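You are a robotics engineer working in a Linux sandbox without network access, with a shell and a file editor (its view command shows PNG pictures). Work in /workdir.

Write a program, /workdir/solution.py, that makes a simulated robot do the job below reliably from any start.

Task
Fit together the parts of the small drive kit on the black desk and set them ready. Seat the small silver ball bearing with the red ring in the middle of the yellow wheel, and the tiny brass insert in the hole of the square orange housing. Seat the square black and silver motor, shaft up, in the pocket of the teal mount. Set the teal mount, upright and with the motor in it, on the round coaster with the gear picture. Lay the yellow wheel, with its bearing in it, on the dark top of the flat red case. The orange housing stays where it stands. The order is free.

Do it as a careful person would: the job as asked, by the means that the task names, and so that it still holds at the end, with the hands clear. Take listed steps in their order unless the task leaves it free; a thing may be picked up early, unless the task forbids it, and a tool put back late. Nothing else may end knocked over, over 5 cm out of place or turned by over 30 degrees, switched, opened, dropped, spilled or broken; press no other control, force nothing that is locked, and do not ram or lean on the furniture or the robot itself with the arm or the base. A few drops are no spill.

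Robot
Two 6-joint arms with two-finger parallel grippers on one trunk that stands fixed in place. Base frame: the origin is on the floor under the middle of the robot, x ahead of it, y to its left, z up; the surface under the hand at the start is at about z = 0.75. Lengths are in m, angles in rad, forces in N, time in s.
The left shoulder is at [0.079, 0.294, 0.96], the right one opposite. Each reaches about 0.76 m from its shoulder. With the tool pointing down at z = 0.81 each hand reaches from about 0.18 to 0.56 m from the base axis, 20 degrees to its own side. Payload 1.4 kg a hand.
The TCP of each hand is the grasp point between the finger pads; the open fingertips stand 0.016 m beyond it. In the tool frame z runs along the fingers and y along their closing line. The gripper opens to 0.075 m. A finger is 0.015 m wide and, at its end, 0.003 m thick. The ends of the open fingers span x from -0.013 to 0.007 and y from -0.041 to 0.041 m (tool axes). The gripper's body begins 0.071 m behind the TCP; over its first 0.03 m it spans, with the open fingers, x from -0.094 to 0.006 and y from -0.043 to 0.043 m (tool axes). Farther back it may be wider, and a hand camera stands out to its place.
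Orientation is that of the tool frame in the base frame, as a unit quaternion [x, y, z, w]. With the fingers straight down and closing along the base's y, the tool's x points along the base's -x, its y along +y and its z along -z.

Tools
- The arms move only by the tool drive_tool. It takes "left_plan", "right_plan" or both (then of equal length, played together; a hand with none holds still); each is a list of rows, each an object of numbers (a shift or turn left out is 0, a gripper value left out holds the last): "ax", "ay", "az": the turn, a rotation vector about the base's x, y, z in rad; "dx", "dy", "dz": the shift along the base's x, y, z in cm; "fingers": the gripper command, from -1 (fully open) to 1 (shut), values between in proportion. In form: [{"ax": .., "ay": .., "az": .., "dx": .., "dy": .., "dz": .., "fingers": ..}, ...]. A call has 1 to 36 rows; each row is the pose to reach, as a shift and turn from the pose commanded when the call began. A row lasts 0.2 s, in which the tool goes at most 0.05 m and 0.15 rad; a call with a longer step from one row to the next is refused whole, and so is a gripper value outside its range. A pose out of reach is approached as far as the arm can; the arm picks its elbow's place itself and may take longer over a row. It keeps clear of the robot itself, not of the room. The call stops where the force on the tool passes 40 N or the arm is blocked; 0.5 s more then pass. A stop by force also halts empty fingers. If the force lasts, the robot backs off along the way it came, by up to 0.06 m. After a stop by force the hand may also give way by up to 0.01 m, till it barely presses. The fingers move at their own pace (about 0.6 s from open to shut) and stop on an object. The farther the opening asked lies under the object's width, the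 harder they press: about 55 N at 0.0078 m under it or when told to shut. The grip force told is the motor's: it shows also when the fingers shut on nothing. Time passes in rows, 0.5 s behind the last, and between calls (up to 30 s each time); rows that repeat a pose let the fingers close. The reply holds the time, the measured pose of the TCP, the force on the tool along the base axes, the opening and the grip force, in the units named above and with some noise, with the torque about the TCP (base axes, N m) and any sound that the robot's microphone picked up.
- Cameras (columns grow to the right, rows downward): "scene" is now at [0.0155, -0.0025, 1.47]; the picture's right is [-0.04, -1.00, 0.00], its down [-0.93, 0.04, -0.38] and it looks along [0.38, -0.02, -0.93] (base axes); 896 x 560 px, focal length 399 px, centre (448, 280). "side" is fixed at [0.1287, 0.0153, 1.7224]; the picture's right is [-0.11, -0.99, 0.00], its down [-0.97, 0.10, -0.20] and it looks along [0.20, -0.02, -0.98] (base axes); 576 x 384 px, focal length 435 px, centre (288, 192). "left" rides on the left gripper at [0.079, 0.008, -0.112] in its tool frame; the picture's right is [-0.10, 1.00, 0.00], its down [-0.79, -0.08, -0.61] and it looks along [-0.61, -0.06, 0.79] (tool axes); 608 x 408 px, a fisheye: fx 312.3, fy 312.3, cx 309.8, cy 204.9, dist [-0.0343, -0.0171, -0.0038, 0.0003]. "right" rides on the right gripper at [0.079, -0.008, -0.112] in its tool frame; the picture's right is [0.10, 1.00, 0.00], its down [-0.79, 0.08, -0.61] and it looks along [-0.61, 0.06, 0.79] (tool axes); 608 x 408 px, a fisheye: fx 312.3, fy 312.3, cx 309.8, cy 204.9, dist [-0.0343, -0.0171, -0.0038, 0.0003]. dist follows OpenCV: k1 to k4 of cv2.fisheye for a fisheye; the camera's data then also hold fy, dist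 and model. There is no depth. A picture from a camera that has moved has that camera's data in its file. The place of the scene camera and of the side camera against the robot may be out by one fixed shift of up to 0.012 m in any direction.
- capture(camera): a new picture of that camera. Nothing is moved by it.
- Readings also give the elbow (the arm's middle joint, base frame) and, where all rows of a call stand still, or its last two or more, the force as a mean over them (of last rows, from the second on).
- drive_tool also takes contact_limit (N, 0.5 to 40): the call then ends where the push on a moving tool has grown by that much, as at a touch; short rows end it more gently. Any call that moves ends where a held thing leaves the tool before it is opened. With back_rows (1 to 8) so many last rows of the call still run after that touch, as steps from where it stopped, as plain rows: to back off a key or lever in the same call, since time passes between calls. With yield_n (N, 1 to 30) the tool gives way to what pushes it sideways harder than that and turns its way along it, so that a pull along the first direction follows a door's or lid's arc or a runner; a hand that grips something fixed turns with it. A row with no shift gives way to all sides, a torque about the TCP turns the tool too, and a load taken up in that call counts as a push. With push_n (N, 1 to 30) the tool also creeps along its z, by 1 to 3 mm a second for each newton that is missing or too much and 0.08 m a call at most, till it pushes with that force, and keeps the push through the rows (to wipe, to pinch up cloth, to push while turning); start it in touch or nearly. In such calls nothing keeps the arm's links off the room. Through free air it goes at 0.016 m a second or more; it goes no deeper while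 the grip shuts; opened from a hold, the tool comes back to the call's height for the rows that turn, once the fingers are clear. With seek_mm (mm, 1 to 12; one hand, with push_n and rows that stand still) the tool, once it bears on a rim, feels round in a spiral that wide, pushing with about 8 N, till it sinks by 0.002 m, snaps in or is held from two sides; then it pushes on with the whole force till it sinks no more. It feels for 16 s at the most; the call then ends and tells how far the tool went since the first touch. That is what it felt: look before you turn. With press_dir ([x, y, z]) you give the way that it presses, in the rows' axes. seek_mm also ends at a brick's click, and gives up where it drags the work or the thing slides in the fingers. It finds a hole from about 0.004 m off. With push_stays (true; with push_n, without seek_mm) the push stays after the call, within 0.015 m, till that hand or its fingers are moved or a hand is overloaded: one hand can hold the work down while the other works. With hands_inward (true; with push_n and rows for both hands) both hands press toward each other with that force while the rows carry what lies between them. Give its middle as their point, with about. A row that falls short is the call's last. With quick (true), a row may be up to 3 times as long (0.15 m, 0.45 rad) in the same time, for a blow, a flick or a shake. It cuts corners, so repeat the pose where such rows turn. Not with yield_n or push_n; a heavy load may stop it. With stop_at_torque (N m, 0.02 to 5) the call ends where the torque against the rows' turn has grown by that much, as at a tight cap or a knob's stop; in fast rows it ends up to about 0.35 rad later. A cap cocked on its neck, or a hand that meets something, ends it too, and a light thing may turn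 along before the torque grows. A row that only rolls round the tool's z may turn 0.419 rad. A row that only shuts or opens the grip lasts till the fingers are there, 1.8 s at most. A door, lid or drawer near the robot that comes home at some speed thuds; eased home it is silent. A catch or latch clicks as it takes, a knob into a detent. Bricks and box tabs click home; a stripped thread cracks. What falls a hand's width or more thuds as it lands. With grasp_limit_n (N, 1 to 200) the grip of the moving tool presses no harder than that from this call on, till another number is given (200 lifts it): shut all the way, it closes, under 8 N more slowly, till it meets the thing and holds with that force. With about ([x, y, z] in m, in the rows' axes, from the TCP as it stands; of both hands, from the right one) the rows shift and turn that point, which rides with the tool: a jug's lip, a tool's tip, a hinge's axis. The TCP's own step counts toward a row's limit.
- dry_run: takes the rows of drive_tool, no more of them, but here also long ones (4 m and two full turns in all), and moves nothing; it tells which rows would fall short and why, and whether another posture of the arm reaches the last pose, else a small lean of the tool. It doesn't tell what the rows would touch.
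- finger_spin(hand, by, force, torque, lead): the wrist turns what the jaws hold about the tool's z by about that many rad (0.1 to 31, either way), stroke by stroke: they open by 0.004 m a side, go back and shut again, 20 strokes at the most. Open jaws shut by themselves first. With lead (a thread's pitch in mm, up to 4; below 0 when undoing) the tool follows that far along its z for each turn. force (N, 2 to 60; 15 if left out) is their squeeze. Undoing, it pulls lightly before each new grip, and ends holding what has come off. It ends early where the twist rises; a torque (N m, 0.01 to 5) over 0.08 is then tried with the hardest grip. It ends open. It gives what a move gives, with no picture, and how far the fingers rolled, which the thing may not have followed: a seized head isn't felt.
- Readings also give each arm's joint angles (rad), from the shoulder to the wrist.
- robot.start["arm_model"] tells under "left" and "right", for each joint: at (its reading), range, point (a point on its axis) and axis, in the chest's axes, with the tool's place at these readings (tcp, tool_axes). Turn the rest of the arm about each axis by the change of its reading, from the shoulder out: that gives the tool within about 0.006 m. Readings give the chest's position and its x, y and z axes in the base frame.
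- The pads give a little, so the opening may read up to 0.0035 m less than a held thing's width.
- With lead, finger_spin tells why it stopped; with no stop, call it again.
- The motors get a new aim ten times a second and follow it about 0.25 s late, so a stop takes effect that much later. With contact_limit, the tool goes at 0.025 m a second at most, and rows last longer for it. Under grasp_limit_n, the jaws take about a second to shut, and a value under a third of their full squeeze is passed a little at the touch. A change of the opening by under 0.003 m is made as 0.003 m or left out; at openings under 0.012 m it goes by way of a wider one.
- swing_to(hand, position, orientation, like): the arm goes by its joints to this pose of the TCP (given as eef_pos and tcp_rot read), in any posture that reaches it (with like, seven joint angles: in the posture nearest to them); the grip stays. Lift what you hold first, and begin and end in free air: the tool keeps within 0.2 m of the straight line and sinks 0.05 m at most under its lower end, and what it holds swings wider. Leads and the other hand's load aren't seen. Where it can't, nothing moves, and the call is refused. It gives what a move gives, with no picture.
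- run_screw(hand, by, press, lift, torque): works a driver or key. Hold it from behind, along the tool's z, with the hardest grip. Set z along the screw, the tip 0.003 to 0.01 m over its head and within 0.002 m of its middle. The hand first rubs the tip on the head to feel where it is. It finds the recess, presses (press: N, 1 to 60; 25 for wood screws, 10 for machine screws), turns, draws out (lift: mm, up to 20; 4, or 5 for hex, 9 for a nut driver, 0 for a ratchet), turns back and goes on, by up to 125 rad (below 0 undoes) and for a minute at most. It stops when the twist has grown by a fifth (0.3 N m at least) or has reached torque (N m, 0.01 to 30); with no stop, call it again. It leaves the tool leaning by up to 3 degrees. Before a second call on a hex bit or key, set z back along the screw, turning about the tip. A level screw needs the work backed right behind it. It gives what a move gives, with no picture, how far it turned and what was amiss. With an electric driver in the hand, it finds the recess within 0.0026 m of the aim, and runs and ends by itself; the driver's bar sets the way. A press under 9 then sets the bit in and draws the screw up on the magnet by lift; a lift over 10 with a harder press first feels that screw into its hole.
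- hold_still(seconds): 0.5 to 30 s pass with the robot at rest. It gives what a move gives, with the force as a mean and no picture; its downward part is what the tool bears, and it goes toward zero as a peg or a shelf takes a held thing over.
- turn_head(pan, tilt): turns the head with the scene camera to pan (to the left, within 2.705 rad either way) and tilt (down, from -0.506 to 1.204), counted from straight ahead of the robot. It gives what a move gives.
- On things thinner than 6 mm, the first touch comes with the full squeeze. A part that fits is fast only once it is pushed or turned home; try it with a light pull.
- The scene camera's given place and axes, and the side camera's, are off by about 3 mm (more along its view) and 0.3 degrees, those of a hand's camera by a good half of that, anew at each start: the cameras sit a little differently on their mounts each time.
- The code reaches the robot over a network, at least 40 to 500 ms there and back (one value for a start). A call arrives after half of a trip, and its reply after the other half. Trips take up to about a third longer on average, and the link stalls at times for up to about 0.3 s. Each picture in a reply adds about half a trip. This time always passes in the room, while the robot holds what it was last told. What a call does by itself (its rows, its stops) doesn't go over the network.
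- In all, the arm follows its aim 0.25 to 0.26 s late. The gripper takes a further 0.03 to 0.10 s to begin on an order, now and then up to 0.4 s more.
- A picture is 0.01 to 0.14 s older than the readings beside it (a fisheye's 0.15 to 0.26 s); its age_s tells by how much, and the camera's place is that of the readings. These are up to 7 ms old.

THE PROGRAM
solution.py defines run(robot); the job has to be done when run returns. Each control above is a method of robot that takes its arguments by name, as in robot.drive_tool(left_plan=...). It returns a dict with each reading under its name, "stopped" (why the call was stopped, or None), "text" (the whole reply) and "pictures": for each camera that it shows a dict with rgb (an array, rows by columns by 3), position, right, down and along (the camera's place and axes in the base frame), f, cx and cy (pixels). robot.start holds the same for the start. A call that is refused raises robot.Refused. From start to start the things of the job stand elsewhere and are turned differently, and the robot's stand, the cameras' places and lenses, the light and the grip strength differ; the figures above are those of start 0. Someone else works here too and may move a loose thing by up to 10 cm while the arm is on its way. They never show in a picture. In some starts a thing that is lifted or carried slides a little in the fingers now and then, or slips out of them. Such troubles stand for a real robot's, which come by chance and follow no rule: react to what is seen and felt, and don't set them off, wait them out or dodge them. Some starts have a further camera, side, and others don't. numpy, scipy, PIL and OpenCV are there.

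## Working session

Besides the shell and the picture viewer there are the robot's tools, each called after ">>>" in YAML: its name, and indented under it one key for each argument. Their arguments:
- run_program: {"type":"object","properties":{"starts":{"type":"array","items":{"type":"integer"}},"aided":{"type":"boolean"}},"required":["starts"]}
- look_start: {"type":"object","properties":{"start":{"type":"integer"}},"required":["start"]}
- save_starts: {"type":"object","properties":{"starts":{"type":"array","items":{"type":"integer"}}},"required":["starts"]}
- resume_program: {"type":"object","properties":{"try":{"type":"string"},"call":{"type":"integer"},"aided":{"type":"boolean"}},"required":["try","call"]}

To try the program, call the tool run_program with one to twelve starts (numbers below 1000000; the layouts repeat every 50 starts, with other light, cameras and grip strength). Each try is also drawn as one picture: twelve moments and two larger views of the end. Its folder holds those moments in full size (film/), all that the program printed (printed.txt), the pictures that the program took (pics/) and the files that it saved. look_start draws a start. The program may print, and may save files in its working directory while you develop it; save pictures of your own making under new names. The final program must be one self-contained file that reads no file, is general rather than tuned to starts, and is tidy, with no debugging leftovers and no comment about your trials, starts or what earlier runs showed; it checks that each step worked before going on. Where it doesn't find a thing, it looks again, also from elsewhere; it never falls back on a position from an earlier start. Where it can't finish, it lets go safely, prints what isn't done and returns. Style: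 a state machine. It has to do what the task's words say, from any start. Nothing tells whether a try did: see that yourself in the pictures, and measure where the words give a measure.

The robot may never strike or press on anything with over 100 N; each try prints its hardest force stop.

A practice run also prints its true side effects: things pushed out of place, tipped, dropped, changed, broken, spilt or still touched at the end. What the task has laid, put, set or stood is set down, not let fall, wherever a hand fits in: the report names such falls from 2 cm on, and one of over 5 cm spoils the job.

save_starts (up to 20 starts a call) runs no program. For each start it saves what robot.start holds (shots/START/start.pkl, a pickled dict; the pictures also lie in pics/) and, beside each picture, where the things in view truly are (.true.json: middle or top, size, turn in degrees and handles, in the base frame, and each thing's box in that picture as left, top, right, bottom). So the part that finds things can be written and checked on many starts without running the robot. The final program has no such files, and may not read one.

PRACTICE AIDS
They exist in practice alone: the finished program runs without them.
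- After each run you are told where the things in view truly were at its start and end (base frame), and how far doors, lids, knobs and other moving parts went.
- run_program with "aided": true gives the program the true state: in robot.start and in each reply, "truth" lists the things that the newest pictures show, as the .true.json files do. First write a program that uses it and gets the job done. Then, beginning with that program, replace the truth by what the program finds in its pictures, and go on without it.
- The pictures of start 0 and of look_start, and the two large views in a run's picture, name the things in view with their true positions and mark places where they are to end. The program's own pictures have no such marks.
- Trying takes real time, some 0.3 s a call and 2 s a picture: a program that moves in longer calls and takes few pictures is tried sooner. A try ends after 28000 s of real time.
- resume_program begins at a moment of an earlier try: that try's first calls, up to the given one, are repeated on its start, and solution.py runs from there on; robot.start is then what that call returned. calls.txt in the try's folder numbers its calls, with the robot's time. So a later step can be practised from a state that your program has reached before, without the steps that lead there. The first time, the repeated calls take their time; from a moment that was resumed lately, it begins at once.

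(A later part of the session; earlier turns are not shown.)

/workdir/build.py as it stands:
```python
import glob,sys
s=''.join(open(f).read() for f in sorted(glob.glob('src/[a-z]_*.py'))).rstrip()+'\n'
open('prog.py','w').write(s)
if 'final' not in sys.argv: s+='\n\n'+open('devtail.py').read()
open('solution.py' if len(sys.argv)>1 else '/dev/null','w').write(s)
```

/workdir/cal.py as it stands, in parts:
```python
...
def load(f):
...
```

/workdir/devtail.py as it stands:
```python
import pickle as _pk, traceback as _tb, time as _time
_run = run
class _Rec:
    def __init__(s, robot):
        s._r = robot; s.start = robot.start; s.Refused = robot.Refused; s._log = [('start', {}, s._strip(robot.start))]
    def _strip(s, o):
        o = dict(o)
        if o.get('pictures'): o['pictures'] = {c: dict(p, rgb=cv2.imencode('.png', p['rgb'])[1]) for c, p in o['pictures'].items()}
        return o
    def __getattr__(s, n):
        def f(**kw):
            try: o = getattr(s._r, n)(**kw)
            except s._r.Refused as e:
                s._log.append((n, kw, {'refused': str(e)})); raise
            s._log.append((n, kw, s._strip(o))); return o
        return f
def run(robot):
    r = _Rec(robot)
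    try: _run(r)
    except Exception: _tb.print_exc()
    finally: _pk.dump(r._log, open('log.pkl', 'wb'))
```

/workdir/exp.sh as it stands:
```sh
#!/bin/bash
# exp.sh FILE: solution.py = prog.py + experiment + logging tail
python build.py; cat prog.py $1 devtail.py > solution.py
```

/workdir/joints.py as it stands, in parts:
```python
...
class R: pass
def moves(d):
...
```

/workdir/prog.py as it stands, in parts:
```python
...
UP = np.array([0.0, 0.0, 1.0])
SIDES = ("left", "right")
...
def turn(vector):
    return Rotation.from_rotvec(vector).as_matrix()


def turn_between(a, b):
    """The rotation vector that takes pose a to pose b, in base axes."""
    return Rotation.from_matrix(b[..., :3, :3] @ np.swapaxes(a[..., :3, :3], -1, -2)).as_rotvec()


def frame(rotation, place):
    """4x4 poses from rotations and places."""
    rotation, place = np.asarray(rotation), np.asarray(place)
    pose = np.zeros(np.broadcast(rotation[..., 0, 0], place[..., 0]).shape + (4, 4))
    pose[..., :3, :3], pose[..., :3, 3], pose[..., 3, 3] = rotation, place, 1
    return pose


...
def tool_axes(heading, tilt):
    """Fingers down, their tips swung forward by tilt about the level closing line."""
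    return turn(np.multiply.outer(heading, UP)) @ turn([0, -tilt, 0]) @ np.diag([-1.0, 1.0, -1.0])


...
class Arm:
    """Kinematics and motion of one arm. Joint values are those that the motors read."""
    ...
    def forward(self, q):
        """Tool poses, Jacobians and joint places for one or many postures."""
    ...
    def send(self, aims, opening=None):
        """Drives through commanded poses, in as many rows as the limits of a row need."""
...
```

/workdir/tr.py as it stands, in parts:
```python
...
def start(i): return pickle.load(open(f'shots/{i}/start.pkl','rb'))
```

```bash
cd /workdir && export OMP_NUM_THREADS=1 OPENBLAS_NUM_THREADS=1 && cat > j5.py <<'E'
from joints import *
d,a,b=sys.argv[1],int(sys.argv[2]),int(sys.argv[3])
L=pickle.load(open(d+'/log.pkl','rb')); r=R(); r.start=dict(L[0][2]); r.start['pictures']={c:dict(p,rgb=np.zeros((4,4,3))) for c,p in r.start['pictures'].items()}; A={s:Arm(r,s) for s in SIDES}
f=lambda v:' '.join('%5.1f'%x for x in v)
M=moves(d); arm=A['left']; qG=M[1]['qc'][-1]; G=arm.forward(qG)[0]
rad=G[:3,3]-arm.pivots[0]; Rh=turn(math.atan2(rad[1],rad[0])*UP)
dd=lambda X,Y:np.r_[(Y-X)[:3,3]@Rh,turn_between(X,Y)@Rh]*1000
for m in M:
    if a<=m['k']<=b:
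        C=arm.forward(m['qc'][-1])[0]; P=arm.forward(m['q'])[0]; o=m['o']
        print('%3d'%m['k'],'cmd',f(dd(G,C)[:5]),'| act',f(dd(G,P)[:3]),'| q',f((m['q']-qG)[:5]*1e3),'| lead',f((m['qc'][-1]-m['q'])[:5]*1e3),'| F',f(np.array(o.get('left_mean force',m['F']))@Rh))
E
timeout 200 python j5.py runs/008_start0 2 70
```

```text
  2 cmd   0.0   0.0   0.0   0.0   0.0 | act  -0.8  -0.7   4.0 | q   1.2 -16.7  12.8  -4.3  -0.2 | lead  -1.2  16.7 -12.8   4.3   0.2 | F  -7.9   0.4  -1.0
  3 cmd   0.0   0.0   0.0  -0.0   0.0 | act   0.1  -0.3  -0.1 | q   0.1  -2.8   5.0  -4.9  -1.7 | lead  -0.1   2.8  -5.0   4.9   1.7 | F   2.1   0.0   0.6
  4 cmd   0.3   0.0  -0.0   0.0  -0.0 | act   0.0  -0.4  -0.1 | q   0.2  -2.6   4.7  -4.4  -1.8 | lead  -0.2   4.2  -7.5   5.7   1.8 | F  -0.5  -0.2  -0.1
  5 cmd   0.6   0.0  -0.0  -0.0  -0.0 | act   0.0  -0.4  -0.1 | q   0.2  -2.6   4.7  -4.4  -1.8 | lead  -0.2   5.7 -10.4   6.9   1.8 | F  -0.4  -0.1  -0.1
  6 cmd   0.9   0.0  -0.0  -0.0  -0.0 | act  -0.0  -0.3  -0.1 | q   0.0  -2.7   4.8  -4.2  -1.7 | lead  -0.0   7.3 -13.3   8.0   1.7 | F  -4.5  -0.1  -0.8
  7 cmd   1.2   0.0  -0.0   0.0  -0.0 | act   0.1  -0.2   0.0 | q  -0.1  -2.3   3.7  -3.5  -1.7 | lead   0.1   8.5 -15.1   8.6   1.7 | F  -3.6  -0.1  -0.7
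  8 cmd   1.5   0.0  -0.0   0.0  -0.0 | act   0.3  -0.7   0.6 | q   0.8  -2.0   0.8  -1.3  -2.0 | lead  -0.8   9.8 -15.0   7.7   2.0 | F  -5.0  -0.1  -1.1
  9 cmd   1.8   0.0  -0.0  -0.0  -0.0 | act   1.2  -1.1   1.1 | q   1.6  -1.7  -2.3  -1.7  -2.4 | lead  -1.7  11.1 -14.7   9.3   2.4 | F  -6.7  -0.2  -1.1
 10 cmd   2.1   0.0  -0.0  -0.0  -0.0 | act   1.3  -1.0   1.1 | q   1.5  -1.7  -2.4  -1.9  -2.3 | lead  -1.5  12.6 -17.5  10.8   2.3 | F  -5.8  -0.1  -0.6
 11 cmd   2.4   0.0  -0.0  -0.0  -0.0 | act   1.5  -0.5   1.8 | q   0.4  -1.2  -6.1   1.2  -1.9 | lead  -0.4  13.8 -16.7   9.0   1.9 | F  -6.1  -0.2  -0.7
 12 cmd   2.1   0.0  -0.0  -0.0  -0.0 | act   1.5  -0.5   1.8 | q   0.4  -1.2  -6.1   1.2  -1.9 | lead  -0.4  12.2 -13.8   7.7   1.9 | F  -5.5   0.1  -0.6
 13 cmd   1.8   0.0  -0.0  -0.0  -0.0 | act   1.6  -0.5   1.8 | q   0.4  -1.1  -6.3   0.9  -1.9 | lead  -0.4  10.5 -10.7   6.8   1.9 | F  -5.4  -0.1  -0.7
 14 cmd   1.5   0.0  -0.0  -0.0  -0.0 | act   1.6  -0.5   1.8 | q   0.4  -0.5  -7.3   1.7  -1.9 | lead  -0.4   8.4  -6.9   4.6   1.9 | F  -5.1  -0.0  -0.7
 15 cmd   1.2   0.0  -0.0  -0.0  -0.0 | act   1.7  -0.6   1.9 | q   0.7  -0.7  -7.5   1.5  -2.0 | lead  -0.7   6.9  -3.8   3.6   2.0 | F  -2.5  -0.1  -0.4
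 16 cmd   0.9   0.0  -0.0  -0.0  -0.0 | act   1.7  -0.3   1.8 | q   0.2  -1.3  -6.2   0.1  -1.8 | lead  -0.2   5.9  -2.3   3.6   1.8 | F  -0.5  -0.2   0.4
 17 cmd   0.6   0.0   0.0   0.0   0.0 | act   1.7  -0.3   1.8 | q   0.0  -1.3  -6.1   0.3  -1.7 | lead  -0.0   4.4   0.4   2.2   1.7 | F  -0.6   0.2   0.5
 18 cmd   0.3   0.0   0.0   0.0   0.0 | act   1.5  -0.4   1.5 | q   0.3  -1.3  -4.8  -0.5  -1.8 | lead  -0.3   2.9   1.9   1.8   1.8 | F   3.1   0.1   0.7
 19 cmd   0.0   0.0   0.0   0.0   0.0 | act   1.4  -0.7   1.7 | q   0.8  -1.8  -4.5   0.1  -2.0 | lead  -0.8   1.8   4.5  -0.1   2.0 | F   3.0   0.0   0.7
 20 cmd  -0.3  -0.0  -0.0  -0.0  -0.0 | act  -0.0  -0.1   0.2 | q  -0.5  -1.3   1.5  -1.0  -2.3 | lead   0.5  -0.2   1.3  -0.2   2.3 | F   4.6  -0.1   0.9
 21 cmd  -0.6  -0.0   0.0  -0.0   0.0 | act  -0.2  -0.1   0.2 | q  -0.5  -2.0   2.7  -1.5  -2.3 | lead   0.5  -1.1   2.9  -1.0   2.3 | F   3.5  -0.1   0.8
 22 cmd  -0.9  -0.0   0.0  -0.0   0.0 | act  -1.7  -0.3  -1.7 | q   0.1  -2.4  12.0  -5.3  -1.7 | lead  -0.1  -2.2  -3.6   1.5   1.7 | F   4.7  -0.1   0.3
 23 cmd  -1.2  -0.0  -0.0  -0.0  -0.0 | act  -1.7  -0.3  -1.7 | q   0.1  -2.4  12.0  -5.3  -1.7 | lead  -0.1  -3.7  -0.8   0.3   1.7 | F   4.2   0.1   0.3
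 24 cmd  -1.5  -0.0  -0.0  -0.0  -0.0 | act  -1.7  -0.3  -1.7 | q   0.1  -2.4  12.0  -5.3  -1.7 | lead  -0.1  -5.3   2.0  -1.0   1.7 | F   4.5   0.1   0.3
 25 cmd  -1.8  -0.0  -0.0  -0.0  -0.0 | act  -1.9  -0.3  -1.7 | q   0.1  -2.8  12.7  -5.3  -1.7 | lead  -0.1  -6.4   4.0  -2.1   1.7 | F   4.2  -0.4   0.1
 26 cmd  -2.1  -0.0  -0.0  -0.0  -0.0 | act  -1.9  -0.3  -1.7 | q   0.1  -2.8  12.7  -5.3  -1.7 | lead  -0.1  -8.0   6.8  -3.3   1.7 | F   3.7  -0.3   0.2
 27 cmd  -2.4  -0.0  -0.0  -0.0  -0.0 | act  -1.9  -0.3  -1.7 | q   0.1  -2.8  12.7  -5.3  -1.7 | lead  -0.1  -9.5   9.5  -4.6   1.7 | F   3.9   0.1   0.4
 28 cmd  -2.1  -0.0  -0.0  -0.0  -0.0 | act  -1.9  -0.2  -1.7 | q  -0.1  -2.8  12.8  -5.2  -1.7 | lead   0.1  -7.9   6.7  -3.5   1.7 | F   3.7  -0.0   0.3
 29 cmd  -1.8  -0.0  -0.0  -0.0  -0.0 | act  -2.3  -0.4  -2.2 | q   0.3  -3.6  16.3  -7.3  -1.8 | lead  -0.3  -5.6   0.4  -0.2   1.8 | F   5.6  -0.2   0.2
 30 cmd  -1.5  -0.0  -0.0  -0.0  -0.0 | act  -2.3  -0.4  -2.2 | q   0.3  -3.6  16.3  -7.3  -1.8 | lead  -0.3  -4.1  -2.3   1.0   1.8 | F   4.9   0.0  -0.0
 31 cmd  -1.2  -0.0  -0.0  -0.0  -0.0 | act  -2.4  -0.5  -2.4 | q   0.4  -3.2  16.4  -7.3  -1.9 | lead  -0.4  -3.0  -5.3   2.3   1.9 | F   4.9  -0.2   0.2
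 32 cmd  -0.9  -0.0  -0.0  -0.0  -0.0 | act  -2.5  -0.5  -2.3 | q   0.4  -3.0  15.7  -6.0  -1.9 | lead  -0.4  -1.7  -7.3   2.3   1.9 | F  -2.8  -0.1  -0.9
 33 cmd  -0.6  -0.0  -0.0  -0.0  -0.0 | act  -2.4  -0.3  -2.3 | q   0.1  -2.9  15.5  -6.4  -1.8 | lead  -0.1  -0.2  -9.9   3.9   1.8 | F  -2.3  -0.1  -0.8
 34 cmd  -0.3  -0.0  -0.0  -0.0  -0.0 | act  -2.3  -0.3  -2.3 | q  -0.0  -2.8  15.3  -6.6  -1.7 | lead   0.0   1.3 -12.5   5.3   1.7 | F  -2.0   0.1  -0.8
 35 cmd  -0.0  -0.0  -0.0  -0.0  -0.0 | act  -2.2  -0.3  -2.2 | q   0.1  -3.0  15.2  -6.6  -1.8 | lead  -0.1   3.0 -15.2   6.6   1.8 | F  -1.9  -0.1  -0.8
 36 cmd   0.0   0.0   0.0  -0.0   0.0 | act  -0.3  -0.3  -0.4 | q   0.2  -1.3   3.9  -2.6  -1.8 | lead  -0.2   1.3  -3.9   2.6   1.8 | F   0.5  -0.2  -0.2
 37 cmd  -0.0   0.0  -0.0  -0.0   1.5 | act  -0.3  -0.3  -0.4 | q   0.2  -1.3   3.9  -2.6  -1.8 | lead  -0.2   3.2  -7.1   5.4   1.8 | F   0.3  -0.0   0.0
 38 cmd  -0.0   0.0  -0.0  -0.0   3.0 | act  -0.3  -0.4  -0.4 | q   0.5  -1.8   4.9  -3.4  -1.9 | lead  -0.5   5.7 -11.3   9.0   1.9 | F   1.6   0.1   0.6
 39 cmd  -0.0   0.0  -0.0  -0.0   4.5 | act  -0.3  -0.4  -0.4 | q   0.5  -1.8   4.9  -3.4  -1.9 | lead  -0.5   7.6 -14.5  11.8   1.9 | F   1.4  -0.4   0.3
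 40 cmd  -0.0   0.0  -0.0  -0.0   6.0 | act  -0.7  -0.6   2.0 | q   1.5   5.1 -15.9  18.5  -0.3 | lead  -1.5   2.5   3.1  -7.3   0.3 | F  -6.4   0.0  -0.7
 41 cmd  -0.0  -0.0  -0.0  -0.0   7.5 | act  -0.5  -0.6   2.0 | q   1.5   5.6 -16.7  18.6  -0.3 | lead  -1.5   4.0   0.7  -4.7   0.3 | F  -5.1   0.1  -0.7
 42 cmd  -0.0  -0.0  -0.0  -0.0   9.0 | act  -0.5  -0.6   2.0 | q   1.5   5.6 -16.7  18.6  -0.3 | lead  -1.5   6.0  -2.6  -1.9   0.3 | F  -5.2   0.0  -0.5
 43 cmd  -0.0  -0.0  -0.0  -0.0  10.5 | act  -0.5  -0.5   2.0 | q   1.4   5.6 -16.9  18.4  -0.3 | lead  -1.4   7.9  -5.7   1.1   0.3 | F  -5.0  -0.1  -0.5
 44 cmd  -0.0  -0.0  -0.0  -0.0  12.0 | act  -0.4  -0.6   2.0 | q   1.5   6.2 -17.9  19.1  -0.3 | lead  -1.6   9.2  -7.9   3.3   0.3 | F  -4.9  -0.1  -0.4
 45 cmd  -0.0  -0.0  -0.0  -0.0  10.5 | act  -0.3  -0.5   2.0 | q   1.4   6.3 -18.1  18.9  -0.3 | lead  -1.4   7.2  -4.5   0.7   0.3 | F  -4.8   0.1  -0.3
 46 cmd  -0.0   0.0  -0.0  -0.0   9.0 | act  -0.3  -0.5   2.0 | q   1.4   6.3 -18.1  18.9  -0.3 | lead  -1.4   5.3  -1.2  -2.2   0.3 | F  -4.6   0.1  -0.4
 47 cmd  -0.0  -0.0  -0.0  -0.0   7.5 | act  -0.3  -0.6   2.0 | q   1.6   6.3 -18.2  18.7  -0.3 | lead  -1.6   3.3   2.1  -4.8   0.3 | F  -4.3  -0.1  -0.3
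 48 cmd  -0.0  -0.0  -0.0  -0.0   6.0 | act   0.9  -0.6   1.8 | q   1.6   5.7 -17.2  12.9  -0.3 | lead  -1.6   2.0   4.4  -1.8   0.3 | F   2.6  -0.0   0.6
 49 cmd  -0.0   0.0  -0.0  -0.0   4.5 | act   0.7  -0.6   1.5 | q   1.4   5.4 -15.5  12.0  -0.3 | lead  -1.4   0.3   5.9  -3.6   0.3 | F   3.5   0.3   1.1
 50 cmd  -0.0   0.0  -0.0  -0.0   3.0 | act   0.7  -0.5   1.4 | q   1.3   5.6 -15.4  12.0  -0.2 | lead  -1.3  -1.8   9.0  -6.4   0.2 | F   2.8   0.1   0.6
 51 cmd  -0.0   0.0  -0.0  -0.0   1.5 | act  -0.9  -0.5  -1.3 | q   0.7   4.3  -1.5   3.5  -2.0 | lead  -0.7  -2.4  -1.7  -0.8   2.0 | F   2.8   0.2   0.2
 52 cmd   0.0  -0.0   0.0  -0.0   0.0 | act  -0.9  -0.5  -1.3 | q   0.7   4.3  -1.5   3.5  -2.0 | lead  -0.7  -4.3   1.5  -3.5   2.0 | F   1.8  -0.2   0.1
 53 cmd   0.0  -0.0   0.0   0.0  -1.5 | act  -1.0  -0.6  -1.3 | q   0.8   4.3  -1.3   3.7  -2.0 | lead  -0.8  -6.2   4.5  -6.5   2.0 | F   1.8   0.0   0.3
 54 cmd  -0.0  -0.0   0.0   0.0  -3.0 | act  -0.7  -0.3  -3.1 | q   0.3   2.8   8.0  -7.4  -1.8 | lead  -0.3  -6.6  -1.6   1.8   1.8 | F   5.6  -0.0  -0.0
 55 cmd  -0.0  -0.0  -0.0   0.0  -4.5 | act  -0.7  -0.3  -3.1 | q   0.3   2.8   8.0  -7.4  -1.8 | lead  -0.3  -8.5   1.5  -0.9   1.8 | F   5.3  -0.2   0.1
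 56 cmd  -0.0  -0.0  -0.0   0.0  -6.0 | act  -0.7  -0.3  -3.1 | q   0.3   2.8   8.0  -7.4  -1.8 | lead  -0.3 -10.4   4.7  -3.7   1.8 | F   4.9  -0.0  -0.1
 57 cmd  -0.0  -0.0  -0.0   0.0  -7.5 | act  -0.8  -0.3  -3.1 | q   0.3   2.7   8.2  -7.1  -1.8 | lead  -0.3 -12.1   7.6  -6.8   1.8 | F   5.0   0.0  -0.0
 58 cmd  -0.0  -0.0  -0.0   0.0  -9.0 | act  -0.8  -0.2  -4.5 | q  -0.3   1.7  15.3 -14.7  -2.4 | lead   0.3 -13.1   3.7  -1.9   2.4 | F   4.0   0.1  -0.1
 59 cmd  -0.0  -0.0  -0.0   0.0 -10.5 | act  -0.8  -0.2  -4.4 | q  -0.3   1.5  15.2 -14.6  -2.4 | lead   0.3 -14.7   6.8  -4.8   2.4 | F   4.3   0.1  -0.1
 60 cmd  -0.0  -0.0  -0.0   0.0 -12.0 | act  -0.8  -0.2  -4.4 | q  -0.3   1.5  15.2 -14.6  -2.4 | lead   0.3 -16.6   9.9  -7.5   2.4 | F   4.4   0.1  -0.0
 61 cmd  -0.0  -0.0  -0.0   0.0 -10.5 | act  -0.8  -0.2  -4.4 | q  -0.3   1.5  15.2 -14.6  -2.4 | lead   0.3 -14.7   6.8  -4.8   2.4 | F   4.5   0.0  -0.2
 62 cmd  -0.0  -0.0  -0.0   0.0  -9.0 | act  -0.9  -0.1  -4.3 | q  -0.5   0.7  16.3 -15.1  -2.3 | lead   0.5 -12.0   2.7  -1.5   2.3 | F   3.9   0.1  -0.2
 63 cmd  -0.0  -0.0  -0.0   0.0  -7.5 | act  -0.9  -0.1  -4.3 | q  -0.5   0.7  16.3 -15.1  -2.3 | lead   0.5 -10.1  -0.5   1.3   2.3 | F   3.9  -0.1  -0.1
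 64 cmd  -0.0  -0.0  -0.0   0.0  -6.0 | act  -0.9  -0.1  -4.2 | q  -0.3   0.4  16.4 -14.8  -2.4 | lead   0.3  -8.0  -3.7   3.7   2.4 | F   3.7  -0.3  -0.2
 65 cmd  -0.0  -0.0  -0.0   0.0  -4.5 | act  -0.9  -0.1  -4.2 | q  -0.3   0.4  16.4 -14.8  -2.4 | lead   0.3  -6.1  -6.9   6.5   2.4 | F   3.7  -0.1  -0.2
 66 cmd  -0.0  -0.0  -0.0   0.0  -3.0 | act  -0.9  -0.1  -4.1 | q  -0.3   0.2  16.4 -14.7  -2.4 | lead   0.3  -4.0 -10.0   9.1   2.4 | F   3.7  -0.2  -0.3
 67 cmd  -0.0  -0.0  -0.0   0.0  -1.5 | act  -1.2  -0.3  -0.4 | q   0.2   1.2   0.5   4.1  -1.8 | lead  -0.2  -3.1   2.7  -6.8   1.8 | F  -3.5  -0.2  -0.5
 68 cmd   0.0   0.0   0.0  -0.0   0.0 | act  -1.1  -0.2  -0.4 | q   0.1   1.2   0.4   3.9  -1.7 | lead  -0.1  -1.2  -0.4  -3.9   1.7 | F  -3.0  -0.0  -0.5
 69 cmd   0.0   0.0   0.0  -0.0   0.0 | act  -0.6   0.4  -1.3 | q  -1.4   3.7  -0.7   1.7  -1.9 | lead   1.4  -3.7   0.7  -1.7   1.9 | F   0.5  -0.5  -0.4
 70 cmd  -0.0  -0.0   1.0  -0.0  -0.0 | act  -1.4  -0.3  -1.0 | q   0.1   3.8  -1.4   6.0  -1.8 | lead  -0.1  -4.4  -1.5  -2.5   1.8 | F  -3.1   0.0  -1.3
```

```bash
cd /workdir && export OMP_NUM_THREADS=1 OPENBLAS_NUM_THREADS=1 && timeout 200 python j5.py runs/008_start0 69 152
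```

```text
 69 cmd   0.0   0.0   0.0  -0.0   0.0 | act  -0.6   0.4  -1.3 | q  -1.4   3.7  -0.7   1.7  -1.9 | lead   1.4  -3.7   0.7  -1.7   1.9 | F   0.5  -0.5  -0.4
 70 cmd  -0.0  -0.0   1.0  -0.0  -0.0 | act  -1.4  -0.3  -1.0 | q   0.1   3.8  -1.4   6.0  -1.8 | lead  -0.1  -4.4  -1.5  -2.5   1.8 | F  -3.1   0.0  -1.3
 71 cmd  -0.0  -0.0   2.0  -0.0  -0.0 | act  -1.4  -0.3  -0.8 | q   0.1   3.9  -2.3   6.9  -1.8 | lead  -0.1  -5.0  -3.6   0.1   1.8 | F  -2.7  -0.1  -1.4
 72 cmd  -0.0  -0.0   3.0  -0.0  -0.0 | act  -1.9  -0.4  -0.5 | q   0.2   4.2  -3.7  10.4  -1.8 | lead  -0.2  -6.0  -5.2   0.2   1.8 | F  -2.6   0.0  -1.6
 73 cmd  -0.0  -0.0   4.0  -0.0  -0.0 | act  -1.9  -0.3  -0.4 | q   0.1   4.0  -3.8  10.4  -1.7 | lead  -0.1  -6.3  -8.0   3.8   1.7 | F  -0.6   0.0  -1.2
 74 cmd  -0.0  -0.0   5.0  -0.0  -0.0 | act  -1.1  -0.4   2.0 | q   0.3   4.0 -13.8  18.3  -1.8 | lead  -0.3  -6.8  -1.1  -0.6   1.8 | F  -4.2  -0.1  -1.4
 75 cmd  -0.0  -0.0   4.0   0.0   0.0 | act  -1.0  -0.1   2.0 | q  -0.5   4.7 -14.9  18.8  -2.3 | lead   0.5  -6.9   3.0  -4.7   2.3 | F  -3.8   0.2  -1.4
 76 cmd   0.0  -0.0   3.0  -0.0   0.0 | act  -0.8  -0.6   2.0 | q   0.6   4.3 -14.4  17.7  -2.0 | lead  -0.6  -6.0   5.5  -7.1   2.0 | F  -2.5  -0.1  -0.6
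 77 cmd   0.0  -0.0   2.0   0.0   0.0 | act  -0.2  -0.3   2.1 | q  -0.1   3.7 -14.2  15.3  -2.4 | lead   0.1  -4.9   8.3  -8.3   2.4 | F  -0.7  -0.1  -0.1
 78 cmd  -0.0  -0.0   1.0  -0.0  -0.0 | act   0.4   0.2   1.7 | q  -1.0   3.9 -13.4  11.8  -2.1 | lead   1.0  -4.5  10.5  -8.3   2.1 | F   1.3  -0.3   0.6
 79 cmd  -0.0  -0.0  -0.0  -0.0  -0.0 | act   1.1   0.2   1.4 | q  -1.2   4.0 -13.0   8.1  -2.0 | lead   1.2  -4.0  13.0  -8.1   2.0 | F   2.7  -0.2   1.1
 80 cmd  -0.0  -0.0  -1.0  -0.0  -0.0 | act   1.1  -0.2   1.4 | q  -0.1   3.8 -12.6   7.8  -1.7 | lead   0.1  -3.2  15.5 -11.3   1.7 | F   2.4   0.2   1.0
 81 cmd  -0.0   0.0  -2.0  -0.0  -0.0 | act   1.4  -0.4   0.3 | q   0.3   4.2  -9.2   2.8  -1.8 | lead  -0.3  -3.0  15.0  -9.8   1.8 | F   1.1  -0.1   1.1
 82 cmd  -0.0   0.0  -3.0   0.0  -0.0 | act   1.6  -0.6   0.1 | q   0.7   4.3  -8.7   1.3  -2.0 | lead  -0.7  -2.4  17.3 -11.8   2.0 | F   2.6   0.2   1.2
 83 cmd  -0.0   0.0  -4.0   0.0  -0.0 | act   1.0  -0.4  -1.6 | q   0.2   4.1  -1.3  -4.3  -1.8 | lead  -0.2  -1.6  12.7  -9.7   1.8 | F   2.8   0.1   0.8
 84 cmd  -0.0   0.0  -5.0   0.0  -0.0 | act   1.2  -0.3  -2.0 | q   0.1   3.8   0.6  -7.2  -1.8 | lead  -0.1  -0.6  13.6 -10.2   1.8 | F   0.8  -0.3   1.2
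 85 cmd  -0.0   0.0  -4.0   0.0  -0.0 | act   1.0  -0.6  -2.0 | q   0.6   3.7   0.9  -6.8  -2.0 | lead  -0.6  -1.2  10.5  -7.1   2.0 | F   0.3   0.2   0.4
 86 cmd  -0.0   0.0  -3.0   0.0  -0.0 | act   1.0  -0.2  -2.0 | q  -0.1   3.7   0.9  -6.7  -1.7 | lead   0.1  -1.8   7.6  -3.8   1.7 | F  -0.2  -0.1   0.2
 87 cmd   0.0   0.0  -2.0   0.0   0.0 | act   0.1  -0.2  -1.6 | q  -0.4   4.0  -0.5  -1.3  -2.4 | lead   0.4  -2.8   6.3  -5.7   2.4 | F  -2.7   0.2  -0.6
 88 cmd   0.0  -0.0  -1.0  -0.0   0.0 | act  -0.1  -0.2  -1.5 | q  -0.4   3.7  -0.3  -0.9  -2.3 | lead   0.4  -3.1   3.2  -2.6   2.3 | F  -0.2  -0.1  -0.3
 89 cmd   0.0  -0.0   0.0  -0.0   0.0 | act  -0.7  -0.2  -1.3 | q  -0.5   3.7  -0.6   1.8  -2.3 | lead   0.5  -3.7   0.6  -1.8   2.3 | F  -1.2   0.0  -0.8
 90 cmd   0.0   0.0   0.0  -0.0   0.0 | act  -0.2  -0.6  -0.7 | q   0.6   2.6  -1.5   1.3  -1.9 | lead  -0.6  -2.6   1.5  -1.3   1.9 | F  -3.1   0.1  -0.5
 91 cmd  -0.0   0.5   0.0   0.0   0.0 | act  -0.2  -0.6  -0.7 | q   0.6   2.6  -1.5   1.3  -1.9 | lead  -1.7  -2.6   1.5  -1.3   1.9 | F  -2.1  -0.1  -0.4
 92 cmd  -0.0   1.0   0.0   0.0   0.0 | act  -0.1  -0.1  -0.7 | q  -0.4   2.7  -1.7   1.1  -1.6 | lead  -1.7  -2.7   1.7  -1.1   1.6 | F  -2.9  -0.1  -0.5
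 93 cmd  -0.0   1.5   0.0   0.0   0.0 | act  -0.1   0.1  -0.3 | q  -0.9   1.8  -1.8   1.5  -2.1 | lead  -2.2  -1.8   1.8  -1.5   2.1 | F   0.3  -0.3   0.0
 94 cmd  -0.0   2.0   0.0   0.0   0.0 | act  -0.0   0.4  -0.3 | q  -1.7   1.8  -1.8   1.5  -2.2 | lead  -2.6  -1.8   1.8  -1.5   2.2 | F  -0.7  -0.2  -0.5
 95 cmd  -0.0   2.5   0.0   0.0   0.0 | act  -0.0   0.5  -0.3 | q  -1.8   1.8  -1.9   1.5  -2.2 | lead  -3.5  -1.8   1.8  -1.4   2.2 | F  -0.6  -0.2  -0.2
 96 cmd  -0.0   2.0   0.0   0.0   0.0 | act  -0.0   0.5  -0.3 | q  -1.8   1.8  -1.9   1.5  -2.2 | lead  -2.5  -1.8   1.8  -1.4   2.2 | F  -0.6  -0.5   0.1
 97 cmd  -0.0   1.5   0.0   0.0   0.0 | act  -0.0   0.5  -0.3 | q  -1.8   1.8  -1.9   1.5  -2.2 | lead  -1.4  -1.8   1.8  -1.5   2.2 | F  -0.6  -0.3  -0.1
 98 cmd  -0.0   1.0   0.0   0.0   0.0 | act  -0.2   0.1  -0.1 | q  -1.0   1.8  -2.4   2.8  -2.1 | lead  -1.1  -1.8   2.4  -2.8   2.1 | F  -1.0  -0.3  -0.5
 99 cmd  -0.0   0.5   0.0   0.0   0.0 | act  -0.2   0.1  -0.1 | q  -1.0   1.8  -2.4   2.8  -2.1 | lead  -0.1  -1.8   2.4  -2.8   2.1 | F  -0.7  -0.2  -0.1
100 cmd   0.0  -0.0   0.0  -0.0   0.0 | act  -0.5  -0.4  -0.4 | q   0.3   2.8  -2.9   3.9  -1.8 | lead  -0.3  -2.8   2.9  -3.9   1.8 | F  -3.8   0.1  -0.9
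101 cmd   0.0  -0.5   0.0  -0.0   0.0 | act  -0.4  -0.3  -0.4 | q   0.1   2.9  -3.0   3.7  -1.8 | lead   0.9  -2.9   3.0  -3.7   1.8 | F  -3.4   0.1  -0.9
102 cmd   0.0  -1.0   0.0  -0.0   0.0 | act  -0.3  -0.7  -0.4 | q   0.9   2.9  -3.1   3.6  -2.0 | lead   1.3  -2.9   3.1  -3.6   2.0 | F  -1.1   0.2  -0.3
103 cmd   0.0  -1.5   0.0  -0.0   0.0 | act  -0.6  -0.9  -0.2 | q   1.3   2.8  -3.5   5.1  -2.2 | lead   1.9  -2.8   3.5  -5.1   2.2 | F  -3.1   0.1  -1.0
104 cmd   0.0  -2.0   0.0  -0.0   0.0 | act  -0.2  -1.1  -0.0 | q   2.0   2.6  -4.2   4.5  -1.7 | lead   2.2  -2.6   4.1  -4.5   1.7 | F  -3.7   0.5  -0.6
105 cmd   0.0  -2.5  -0.0  -0.0  -0.0 | act  -0.2  -1.2   0.0 | q   2.2   2.6  -4.3   4.4  -1.8 | lead   3.1  -2.6   4.2  -4.3   1.8 | F  -3.2   0.1  -0.6
106 cmd   0.0  -2.0   0.0  -0.0   0.0 | act  -0.1  -1.1   0.0 | q   1.9   2.7  -4.3   4.4  -1.7 | lead   2.4  -2.6   4.3  -4.3   1.7 | F  -0.5   0.2  -0.1
107 cmd   0.0  -1.5   0.0  -0.0   0.0 | act  -0.1  -1.1   0.1 | q   2.0   2.5  -4.5   4.3  -1.7 | lead   1.1  -2.5   4.4  -4.3   1.7 | F  -0.9   0.2  -0.2
108 cmd   0.0  -1.0   0.0  -0.0   0.0 | act  -0.1  -1.1   0.1 | q   2.0   2.5  -4.5   4.3  -1.7 | lead   0.1  -2.5   4.4  -4.3   1.7 | F  -0.7   0.2  -0.5
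109 cmd   0.0  -0.5   0.0  -0.0   0.0 | act  -0.1  -0.7   0.1 | q   0.9   2.5  -4.5   4.2  -2.1 | lead   0.2  -2.5   4.5  -4.2   2.1 | F   1.9   0.3   0.1
110 cmd   0.0  -0.0   0.0   0.0   0.0 | act  -0.1  -0.5   0.1 | q   0.5   2.5  -4.4   4.4  -1.9 | lead  -0.5  -2.5   4.4  -4.4   1.9 | F   1.3   0.2   0.2
111 cmd   0.0   0.0   0.0  -0.0   0.0 | act  -0.5  -0.4  -1.7 | q   0.3   6.5  -3.9   3.6  -1.8 | lead  -0.3  -6.5   3.9  -3.6   1.8 | F   1.5  -0.2  -0.3
112 cmd  -0.0  -0.0  -0.0   2.0   0.0 | act  -0.5  -0.4  -1.7 | q   0.3   6.5  -3.9   3.6  -1.8 | lead   0.4  -6.5   3.9  -3.6   3.8 | F   2.4   0.1  -0.1
113 cmd  -0.0  -0.0  -0.0   4.0   0.0 | act  -0.4  -0.3  -1.6 | q   0.8   6.4  -4.1   3.5  -0.0 | lead   0.6  -6.3   4.1  -3.5   4.0 | F   2.4   0.1   0.0
114 cmd  -0.0  -0.0  -0.0   6.0   0.0 | act  -0.6  -0.5  -2.0 | q   1.2   5.9  -1.5   1.8  -0.2 | lead   0.9  -5.8   1.5  -1.8   6.2 | F   5.4   0.2   0.4
115 cmd  -0.0  -0.0  -0.0   8.0   0.0 | act  -0.6  -0.4  -2.0 | q   0.9   5.9  -1.6   1.8  -0.1 | lead   1.9  -5.8   1.5  -1.7   8.1 | F   1.9   0.1   0.0
116 cmd  -0.0  -0.0  -0.0  10.0   0.0 | act  -0.6  -0.4  -2.0 | q   0.9   5.9  -1.6   1.8  -0.1 | lead   2.6  -5.8   1.5  -1.7  10.1 | F   2.6   0.2  -0.2
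117 cmd  -0.0  -0.0  -0.0   8.0   0.0 | act  -0.6  -0.7  -2.0 | q   1.6   6.4  -2.3   2.5   0.4 | lead   1.2  -6.3   2.3  -2.5   7.6 | F  -1.5  -0.1  -0.7
118 cmd  -0.0  -0.0  -0.0   6.0   0.0 | act  -0.6  -0.7  -1.9 | q   1.7   6.2  -2.5   2.5   0.4 | lead   0.4  -6.2   2.5  -2.5   5.6 | F  -0.3   0.2  -0.5
119 cmd  -0.0  -0.0  -0.0   4.0   0.0 | act  -0.5  -0.5  -1.9 | q   0.9   5.7  -1.7   1.7  -0.1 | lead   0.5  -5.7   1.7  -1.7   4.1 | F   2.2   0.0  -0.3
120 cmd  -0.0  -0.0  -0.0   2.0   0.0 | act  -0.5  -0.5  -1.9 | q   0.9   5.7  -1.7   1.7  -0.1 | lead  -0.2  -5.7   1.7  -1.7   2.1 | F   2.0   0.5  -0.1
121 cmd  -0.0   0.0  -0.0   0.0  -0.0 | act  -0.5  -0.5  -1.8 | q   0.9   5.5  -1.7   1.8  -0.1 | lead  -0.9  -5.5   1.7  -1.8   0.1 | F   2.2  -0.3  -0.2
122 cmd  -0.0   0.0  -0.0  -2.0  -0.0 | act  -0.6  -0.5  -1.8 | q   1.0   5.4  -1.6   2.0  -0.1 | lead  -1.7  -5.4   1.6  -2.0  -1.9 | F   2.1   0.1   0.0
123 cmd  -0.0   0.0  -0.0  -4.0  -0.0 | act  -0.6  -0.4  -1.8 | q  -0.7   5.4  -1.6   2.0  -4.2 | lead  -0.7  -5.4   1.6  -2.0   0.2 | F   4.5  -0.0   0.5
124 cmd  -0.0   0.0  -0.0  -6.0  -0.0 | act  -0.7  -0.3  -1.8 | q  -0.9   5.1  -1.0   1.8  -4.2 | lead  -1.3  -5.1   1.0  -1.7  -1.8 | F   4.3  -0.2   0.2
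125 cmd  -0.0   0.0  -0.0  -8.0  -0.0 | act  -0.7  -0.4  -1.8 | q  -0.7   5.1  -0.9   1.9  -4.2 | lead  -2.1  -5.1   0.9  -1.9  -3.8 | F   4.1  -0.0   0.4
126 cmd  -0.0   0.0  -0.0 -10.0  -0.0 | act  -0.8  -0.3  -1.8 | q  -1.2   5.5  -1.6   2.8  -5.0 | lead  -2.3  -5.5   1.6  -2.8  -5.0 | F   2.0  -0.2  -0.1
127 cmd  -0.0   0.0  -0.0  -8.0  -0.0 | act  -0.7  -0.2  -1.8 | q  -1.3   5.8  -2.2   3.0  -5.0 | lead  -1.5  -5.8   2.2  -3.0  -3.0 | F  -2.5  -0.2  -0.9
128 cmd  -0.0   0.0  -0.0  -6.0  -0.0 | act  -0.7  -0.2  -1.7 | q  -1.3   5.6  -2.2   3.2  -5.0 | lead  -0.8  -5.6   2.2  -3.2  -1.0 | F  -1.7  -0.1  -0.8
129 cmd   0.0  -0.0   0.0  -4.0  -0.0 | act  -0.7  -0.2  -1.7 | q  -1.5   5.7  -2.4   3.0  -4.9 | lead   0.1  -5.7   2.4  -3.0   0.9 | F  -1.5  -0.3  -0.7
130 cmd   0.0  -0.0   0.0  -2.0  -0.0 | act  -0.5  -0.6  -1.6 | q   0.5   5.5  -2.6   2.8  -1.9 | lead  -1.2  -5.5   2.6  -2.8  -0.1 | F  -0.6  -0.0  -0.7
131 cmd   0.0  -0.0   0.0   0.0   0.0 | act  -0.5  -0.6  -1.5 | q   0.5   5.3  -2.6   3.0  -1.9 | lead  -0.5  -5.3   2.6  -3.0   1.9 | F  -0.8  -0.0  -0.7
132 cmd   0.0   0.0   0.0  -0.0   0.0 | act  -0.5  -0.5  -1.5 | q   0.2   3.9  -0.4   0.9  -1.8 | lead  -0.2  -3.9   0.4  -0.9   1.8 | F   3.2   0.4  -0.0
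133 cmd  -0.0  -0.0  -0.0  -0.0  10.0 | act  -2.2   0.1  -0.1 | q  -1.2   5.7  -7.4  15.1  -2.0 | lead   1.2   7.2 -14.0   3.5   2.0 | F -11.8  -0.8  -1.4
134 cmd  -0.0   0.0  -0.0  -0.0  10.0 | act  -1.1  -0.2   1.0 | q  -0.6   5.0 -11.4  15.4  -2.3 | lead   0.6   7.9 -10.1   3.2   2.3 | F  -5.3   0.1  -0.6
135 cmd  -0.0   0.0  -0.0  -0.0  10.0 | act  -1.1  -0.2   1.1 | q  -0.6   4.8 -11.4  15.6  -2.3 | lead   0.6   8.1 -10.1   3.1   2.3 | F  -4.9   0.2  -0.6
136 cmd  -0.0   0.0  -0.0  -0.0  10.0 | act  -1.1  -0.1   1.1 | q  -0.7   5.4 -12.5  16.2  -2.2 | lead   0.7   7.5  -9.0   2.4   2.2 | F  -4.3   0.3  -0.6
137 cmd  -0.0   0.0  -0.0  -0.0  10.0 | act  -1.0  -0.2   1.1 | q  -0.6   5.4 -12.6  16.0  -2.3 | lead   0.6   7.4  -8.9   2.6   2.3 | F  -4.4  -0.2  -0.6
138 cmd  -0.0   0.0  -0.0  -0.0  10.0 | act  -1.0  -0.2   1.1 | q  -0.6   5.4 -12.6  16.0  -2.3 | lead   0.6   7.4  -8.9   2.6   2.3 | F  -4.5  -0.3  -0.7
139 cmd   0.0   0.0   0.0  -0.0   0.0 | act  -1.9  -0.1  -1.9 | q  -0.5   6.4  -1.8   7.1  -2.3 | lead   0.5  -6.4   1.8  -7.1   2.3 | F  -0.4  -0.1  -0.3
140 cmd   0.0   0.0   0.0  -0.0  30.0 | act   0.6  -0.2   4.2 | q   0.5  19.6 -49.7  44.6   0.1 | lead  -0.5  19.7 -16.2  11.9  -0.1 | F  -1.3   0.3   0.3
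141 cmd  -0.0   0.0  -0.0  -0.0  30.0 | act   0.6  -0.5   4.1 | q   1.2  19.9 -49.7  44.4  -0.2 | lead  -1.2  19.4 -16.1  12.2   0.2 | F  -3.2  -0.3   0.2
142 cmd  -0.0  -0.0  -0.0  -0.0  30.0 | act   0.6  -0.5   4.0 | q   1.2  20.1 -49.7  44.3  -0.2 | lead  -1.2  19.2 -16.1  12.3   0.2 | F  -3.3  -0.0   0.5
143 cmd  -0.0  -0.0  -0.0  -0.0  30.0 | act   0.6  -0.5   4.0 | q   1.2  20.1 -49.7  44.3  -0.2 | lead  -1.2  19.2 -16.1  12.3   0.2 | F  -3.3  -0.1   0.5
144 cmd  -0.0  -0.0  -0.0  -0.0  30.0 | act   0.6  -0.5   4.0 | q   1.2  20.1 -49.7  44.3  -0.2 | lead  -1.2  19.2 -16.1  12.3   0.2 | F  -3.3   0.0   0.3
145 cmd  -0.0  -0.0  -0.0  -0.0  30.0 | act   0.6  -0.5   3.9 | q   1.2  20.3 -49.7  44.2  -0.2 | lead  -1.2  19.0 -16.2  12.4   0.2 | F  -3.3  -0.2   0.3
146 cmd   0.0   0.0   0.0  -0.0   0.0 | act  -0.8  -0.9  -0.4 | q   1.4   1.8  -0.8   3.6  -2.3 | lead  -1.4  -1.8   0.8  -3.6   2.3 | F  -2.3   0.2  -0.6
147 cmd   3.0   0.0  -0.0  -0.0  -0.0 | act   2.7  -0.1   2.8 | q  -0.5   6.1 -23.1  12.0  -2.3 | lead   0.5   9.7  -5.5   0.8   2.3 | F -12.9   0.4  -0.8
148 cmd   3.0   0.0  -0.0   0.0  -0.0 | act   2.8  -0.6   2.6 | q   0.9   6.8 -23.5  11.8  -2.1 | lead  -0.9   9.0  -5.1   1.1   2.1 | F  -6.8  -0.3  -0.9
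149 cmd   3.0   0.0  -0.0   0.0  -0.0 | act   2.8  -0.6   2.6 | q   0.9   7.3 -24.4  12.6  -2.1 | lead  -0.9   8.4  -4.1   0.2   2.1 | F  -6.6  -0.0  -0.5
150 cmd   3.0   0.0  -0.0   0.0  -0.0 | act   2.9  -0.6   2.6 | q   0.9   7.4 -24.7  12.2  -2.1 | lead  -0.9   8.3  -3.9   0.6   2.1 | F  -6.4   0.1  -0.8
151 cmd   3.0   0.0  -0.0   0.0  -0.0 | act   2.9  -0.6   2.6 | q   0.9   7.4 -24.7  12.2  -2.1 | lead  -0.9   8.3  -3.9   0.6   2.1 | F  -6.2   0.0  -0.8
152 cmd   3.0   0.0  -0.0   0.0  -0.0 | act   2.9  -0.6   2.6 | q   0.9   7.4 -24.7  12.2  -2.1 | lead  -0.9   8.3  -3.9   0.6   2.1 | F  -6.1   0.0  -0.7
```

```bash
cd /workdir
cat > x2.py <<'E'

def run(robot):
    A={s:Arm(robot,s) for s in SIDES}; a=A['left']
    p0=np.array([0.47,0.3,0.87]); h=0; Rh=turn(h*UP)
    G=frame(tool_axes(h,0),p0)
    a.send([G]*4)
    def at(v): 
        v=np.array(v)*1e-3
        return frame(turn(Rh@v[3:])@G[:3,:3],p0+Rh@v[:3])
    tri=lambda n:list(range(1,n+1))+list(range(n-1,-n-1,-1))+list(range(-n+1,1))
    for ax,st,n in ((0,.25,12),(4,1.5,14)):
        for k in tri(n):
            v=np.zeros(6); v[ax]=k*st; a.send([at(v)]*7)
E
./exp.sh x2.py
```

```text
(no output)
```

>>> run_program:
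  starts: [0]

```text
start 0: the program ran to its end; ended at 214 s after 105 calls; force stops 0; side effects: none; picture: runs/009_start0/film.png
truly, at the start (base frame, m): ball bearing middle [0.307, 0.181, 0.753], turned -134.0 degrees; idler wheel middle [0.394, 0.058, 0.758], turned -68.0 degrees; threaded insert middle [0.384, -0.027, 0.754], turned 162.0 degrees; sensor housing middle [0.429, 0.165, 0.762], turned -29.0 degrees; stepper motor middle [0.264, -0.134, 0.78], turned -129.0 degrees; motor mount middle [0.402, -0.131, 0.762], turned -97.0 degrees; coaster middle [0.5, -0.02, 0.754], turned 0.0 degrees; memory card case middle [0.54, 0.12, 0.76], turned 102.0 degrees; mouse mat middle [0.432, 0.42, 0.751], turned -48.0 degrees; computer mouse middle [0.47, 0.46, 0.771], turned -40.0 degrees; moon lamp middle [0.685, -0.135, 0.893], turned -60.0 degrees; marker pen middle [0.678, 0.077, 0.845], turned 0.0 degrees; marker pen middle [0.678, 0.043, 0.835], turned 0.0 degrees; marker pen middle [0.712, 0.077, 0.85], turned 0.0 degrees; upright monitor power button middle [0.72, 0.208, 0.809], slid to -0.0 (shut 0.0, open 0.002); pen cup middle [0.695, 0.06, 0.802], turned 0.0 degrees
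truly, at the end (base frame, m): ball bearing middle [0.307, 0.181, 0.753], turned -134.0 degrees; idler wheel middle [0.394, 0.058, 0.758], turned -68.0 degrees; threaded insert middle [0.384, -0.027, 0.754], turned 162.0 degrees; sensor housing middle [0.429, 0.165, 0.762], turned -29.0 degrees; stepper motor middle [0.264, -0.134, 0.78], turned -129.0 degrees; motor mount middle [0.402, -0.131, 0.762], turned -97.0 degrees; coaster middle [0.5, -0.02, 0.754], turned 0.0 degrees; memory card case middle [0.54, 0.12, 0.76], turned 102.0 degrees; mouse mat middle [0.432, 0.42, 0.751], turned -48.0 degrees; computer mouse middle [0.47, 0.46, 0.771], turned -40.0 degrees; upright monitor power button middle [0.72, 0.208, 0.809], slid to -0.0 (shut 0.0, open 0.002); wide monitor power button middle [0.597, 0.571, 0.924], slid to -0.0 (shut 0.0, open 0.002); marker pen middle [0.678, 0.077, 0.845], turned 0.0 degrees; marker pen middle [0.712, 0.077, 0.85], turned 0.0 degrees; marker pen middle [0.678, 0.043, 0.835], turned 0.0 degrees; pen cup middle [0.695, 0.06, 0.802], turned 0.0 degrees
truly, parts that move: upright monitor power button slides from 0 (shut) to 2 (open) mm: -0 at the start, -0 to -0 on the way, -0 at the end; wide monitor power button slides from 0 (shut) to 2 (open) mm: -0 at the start, -0 to -0 on the way, -0 at the end
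```

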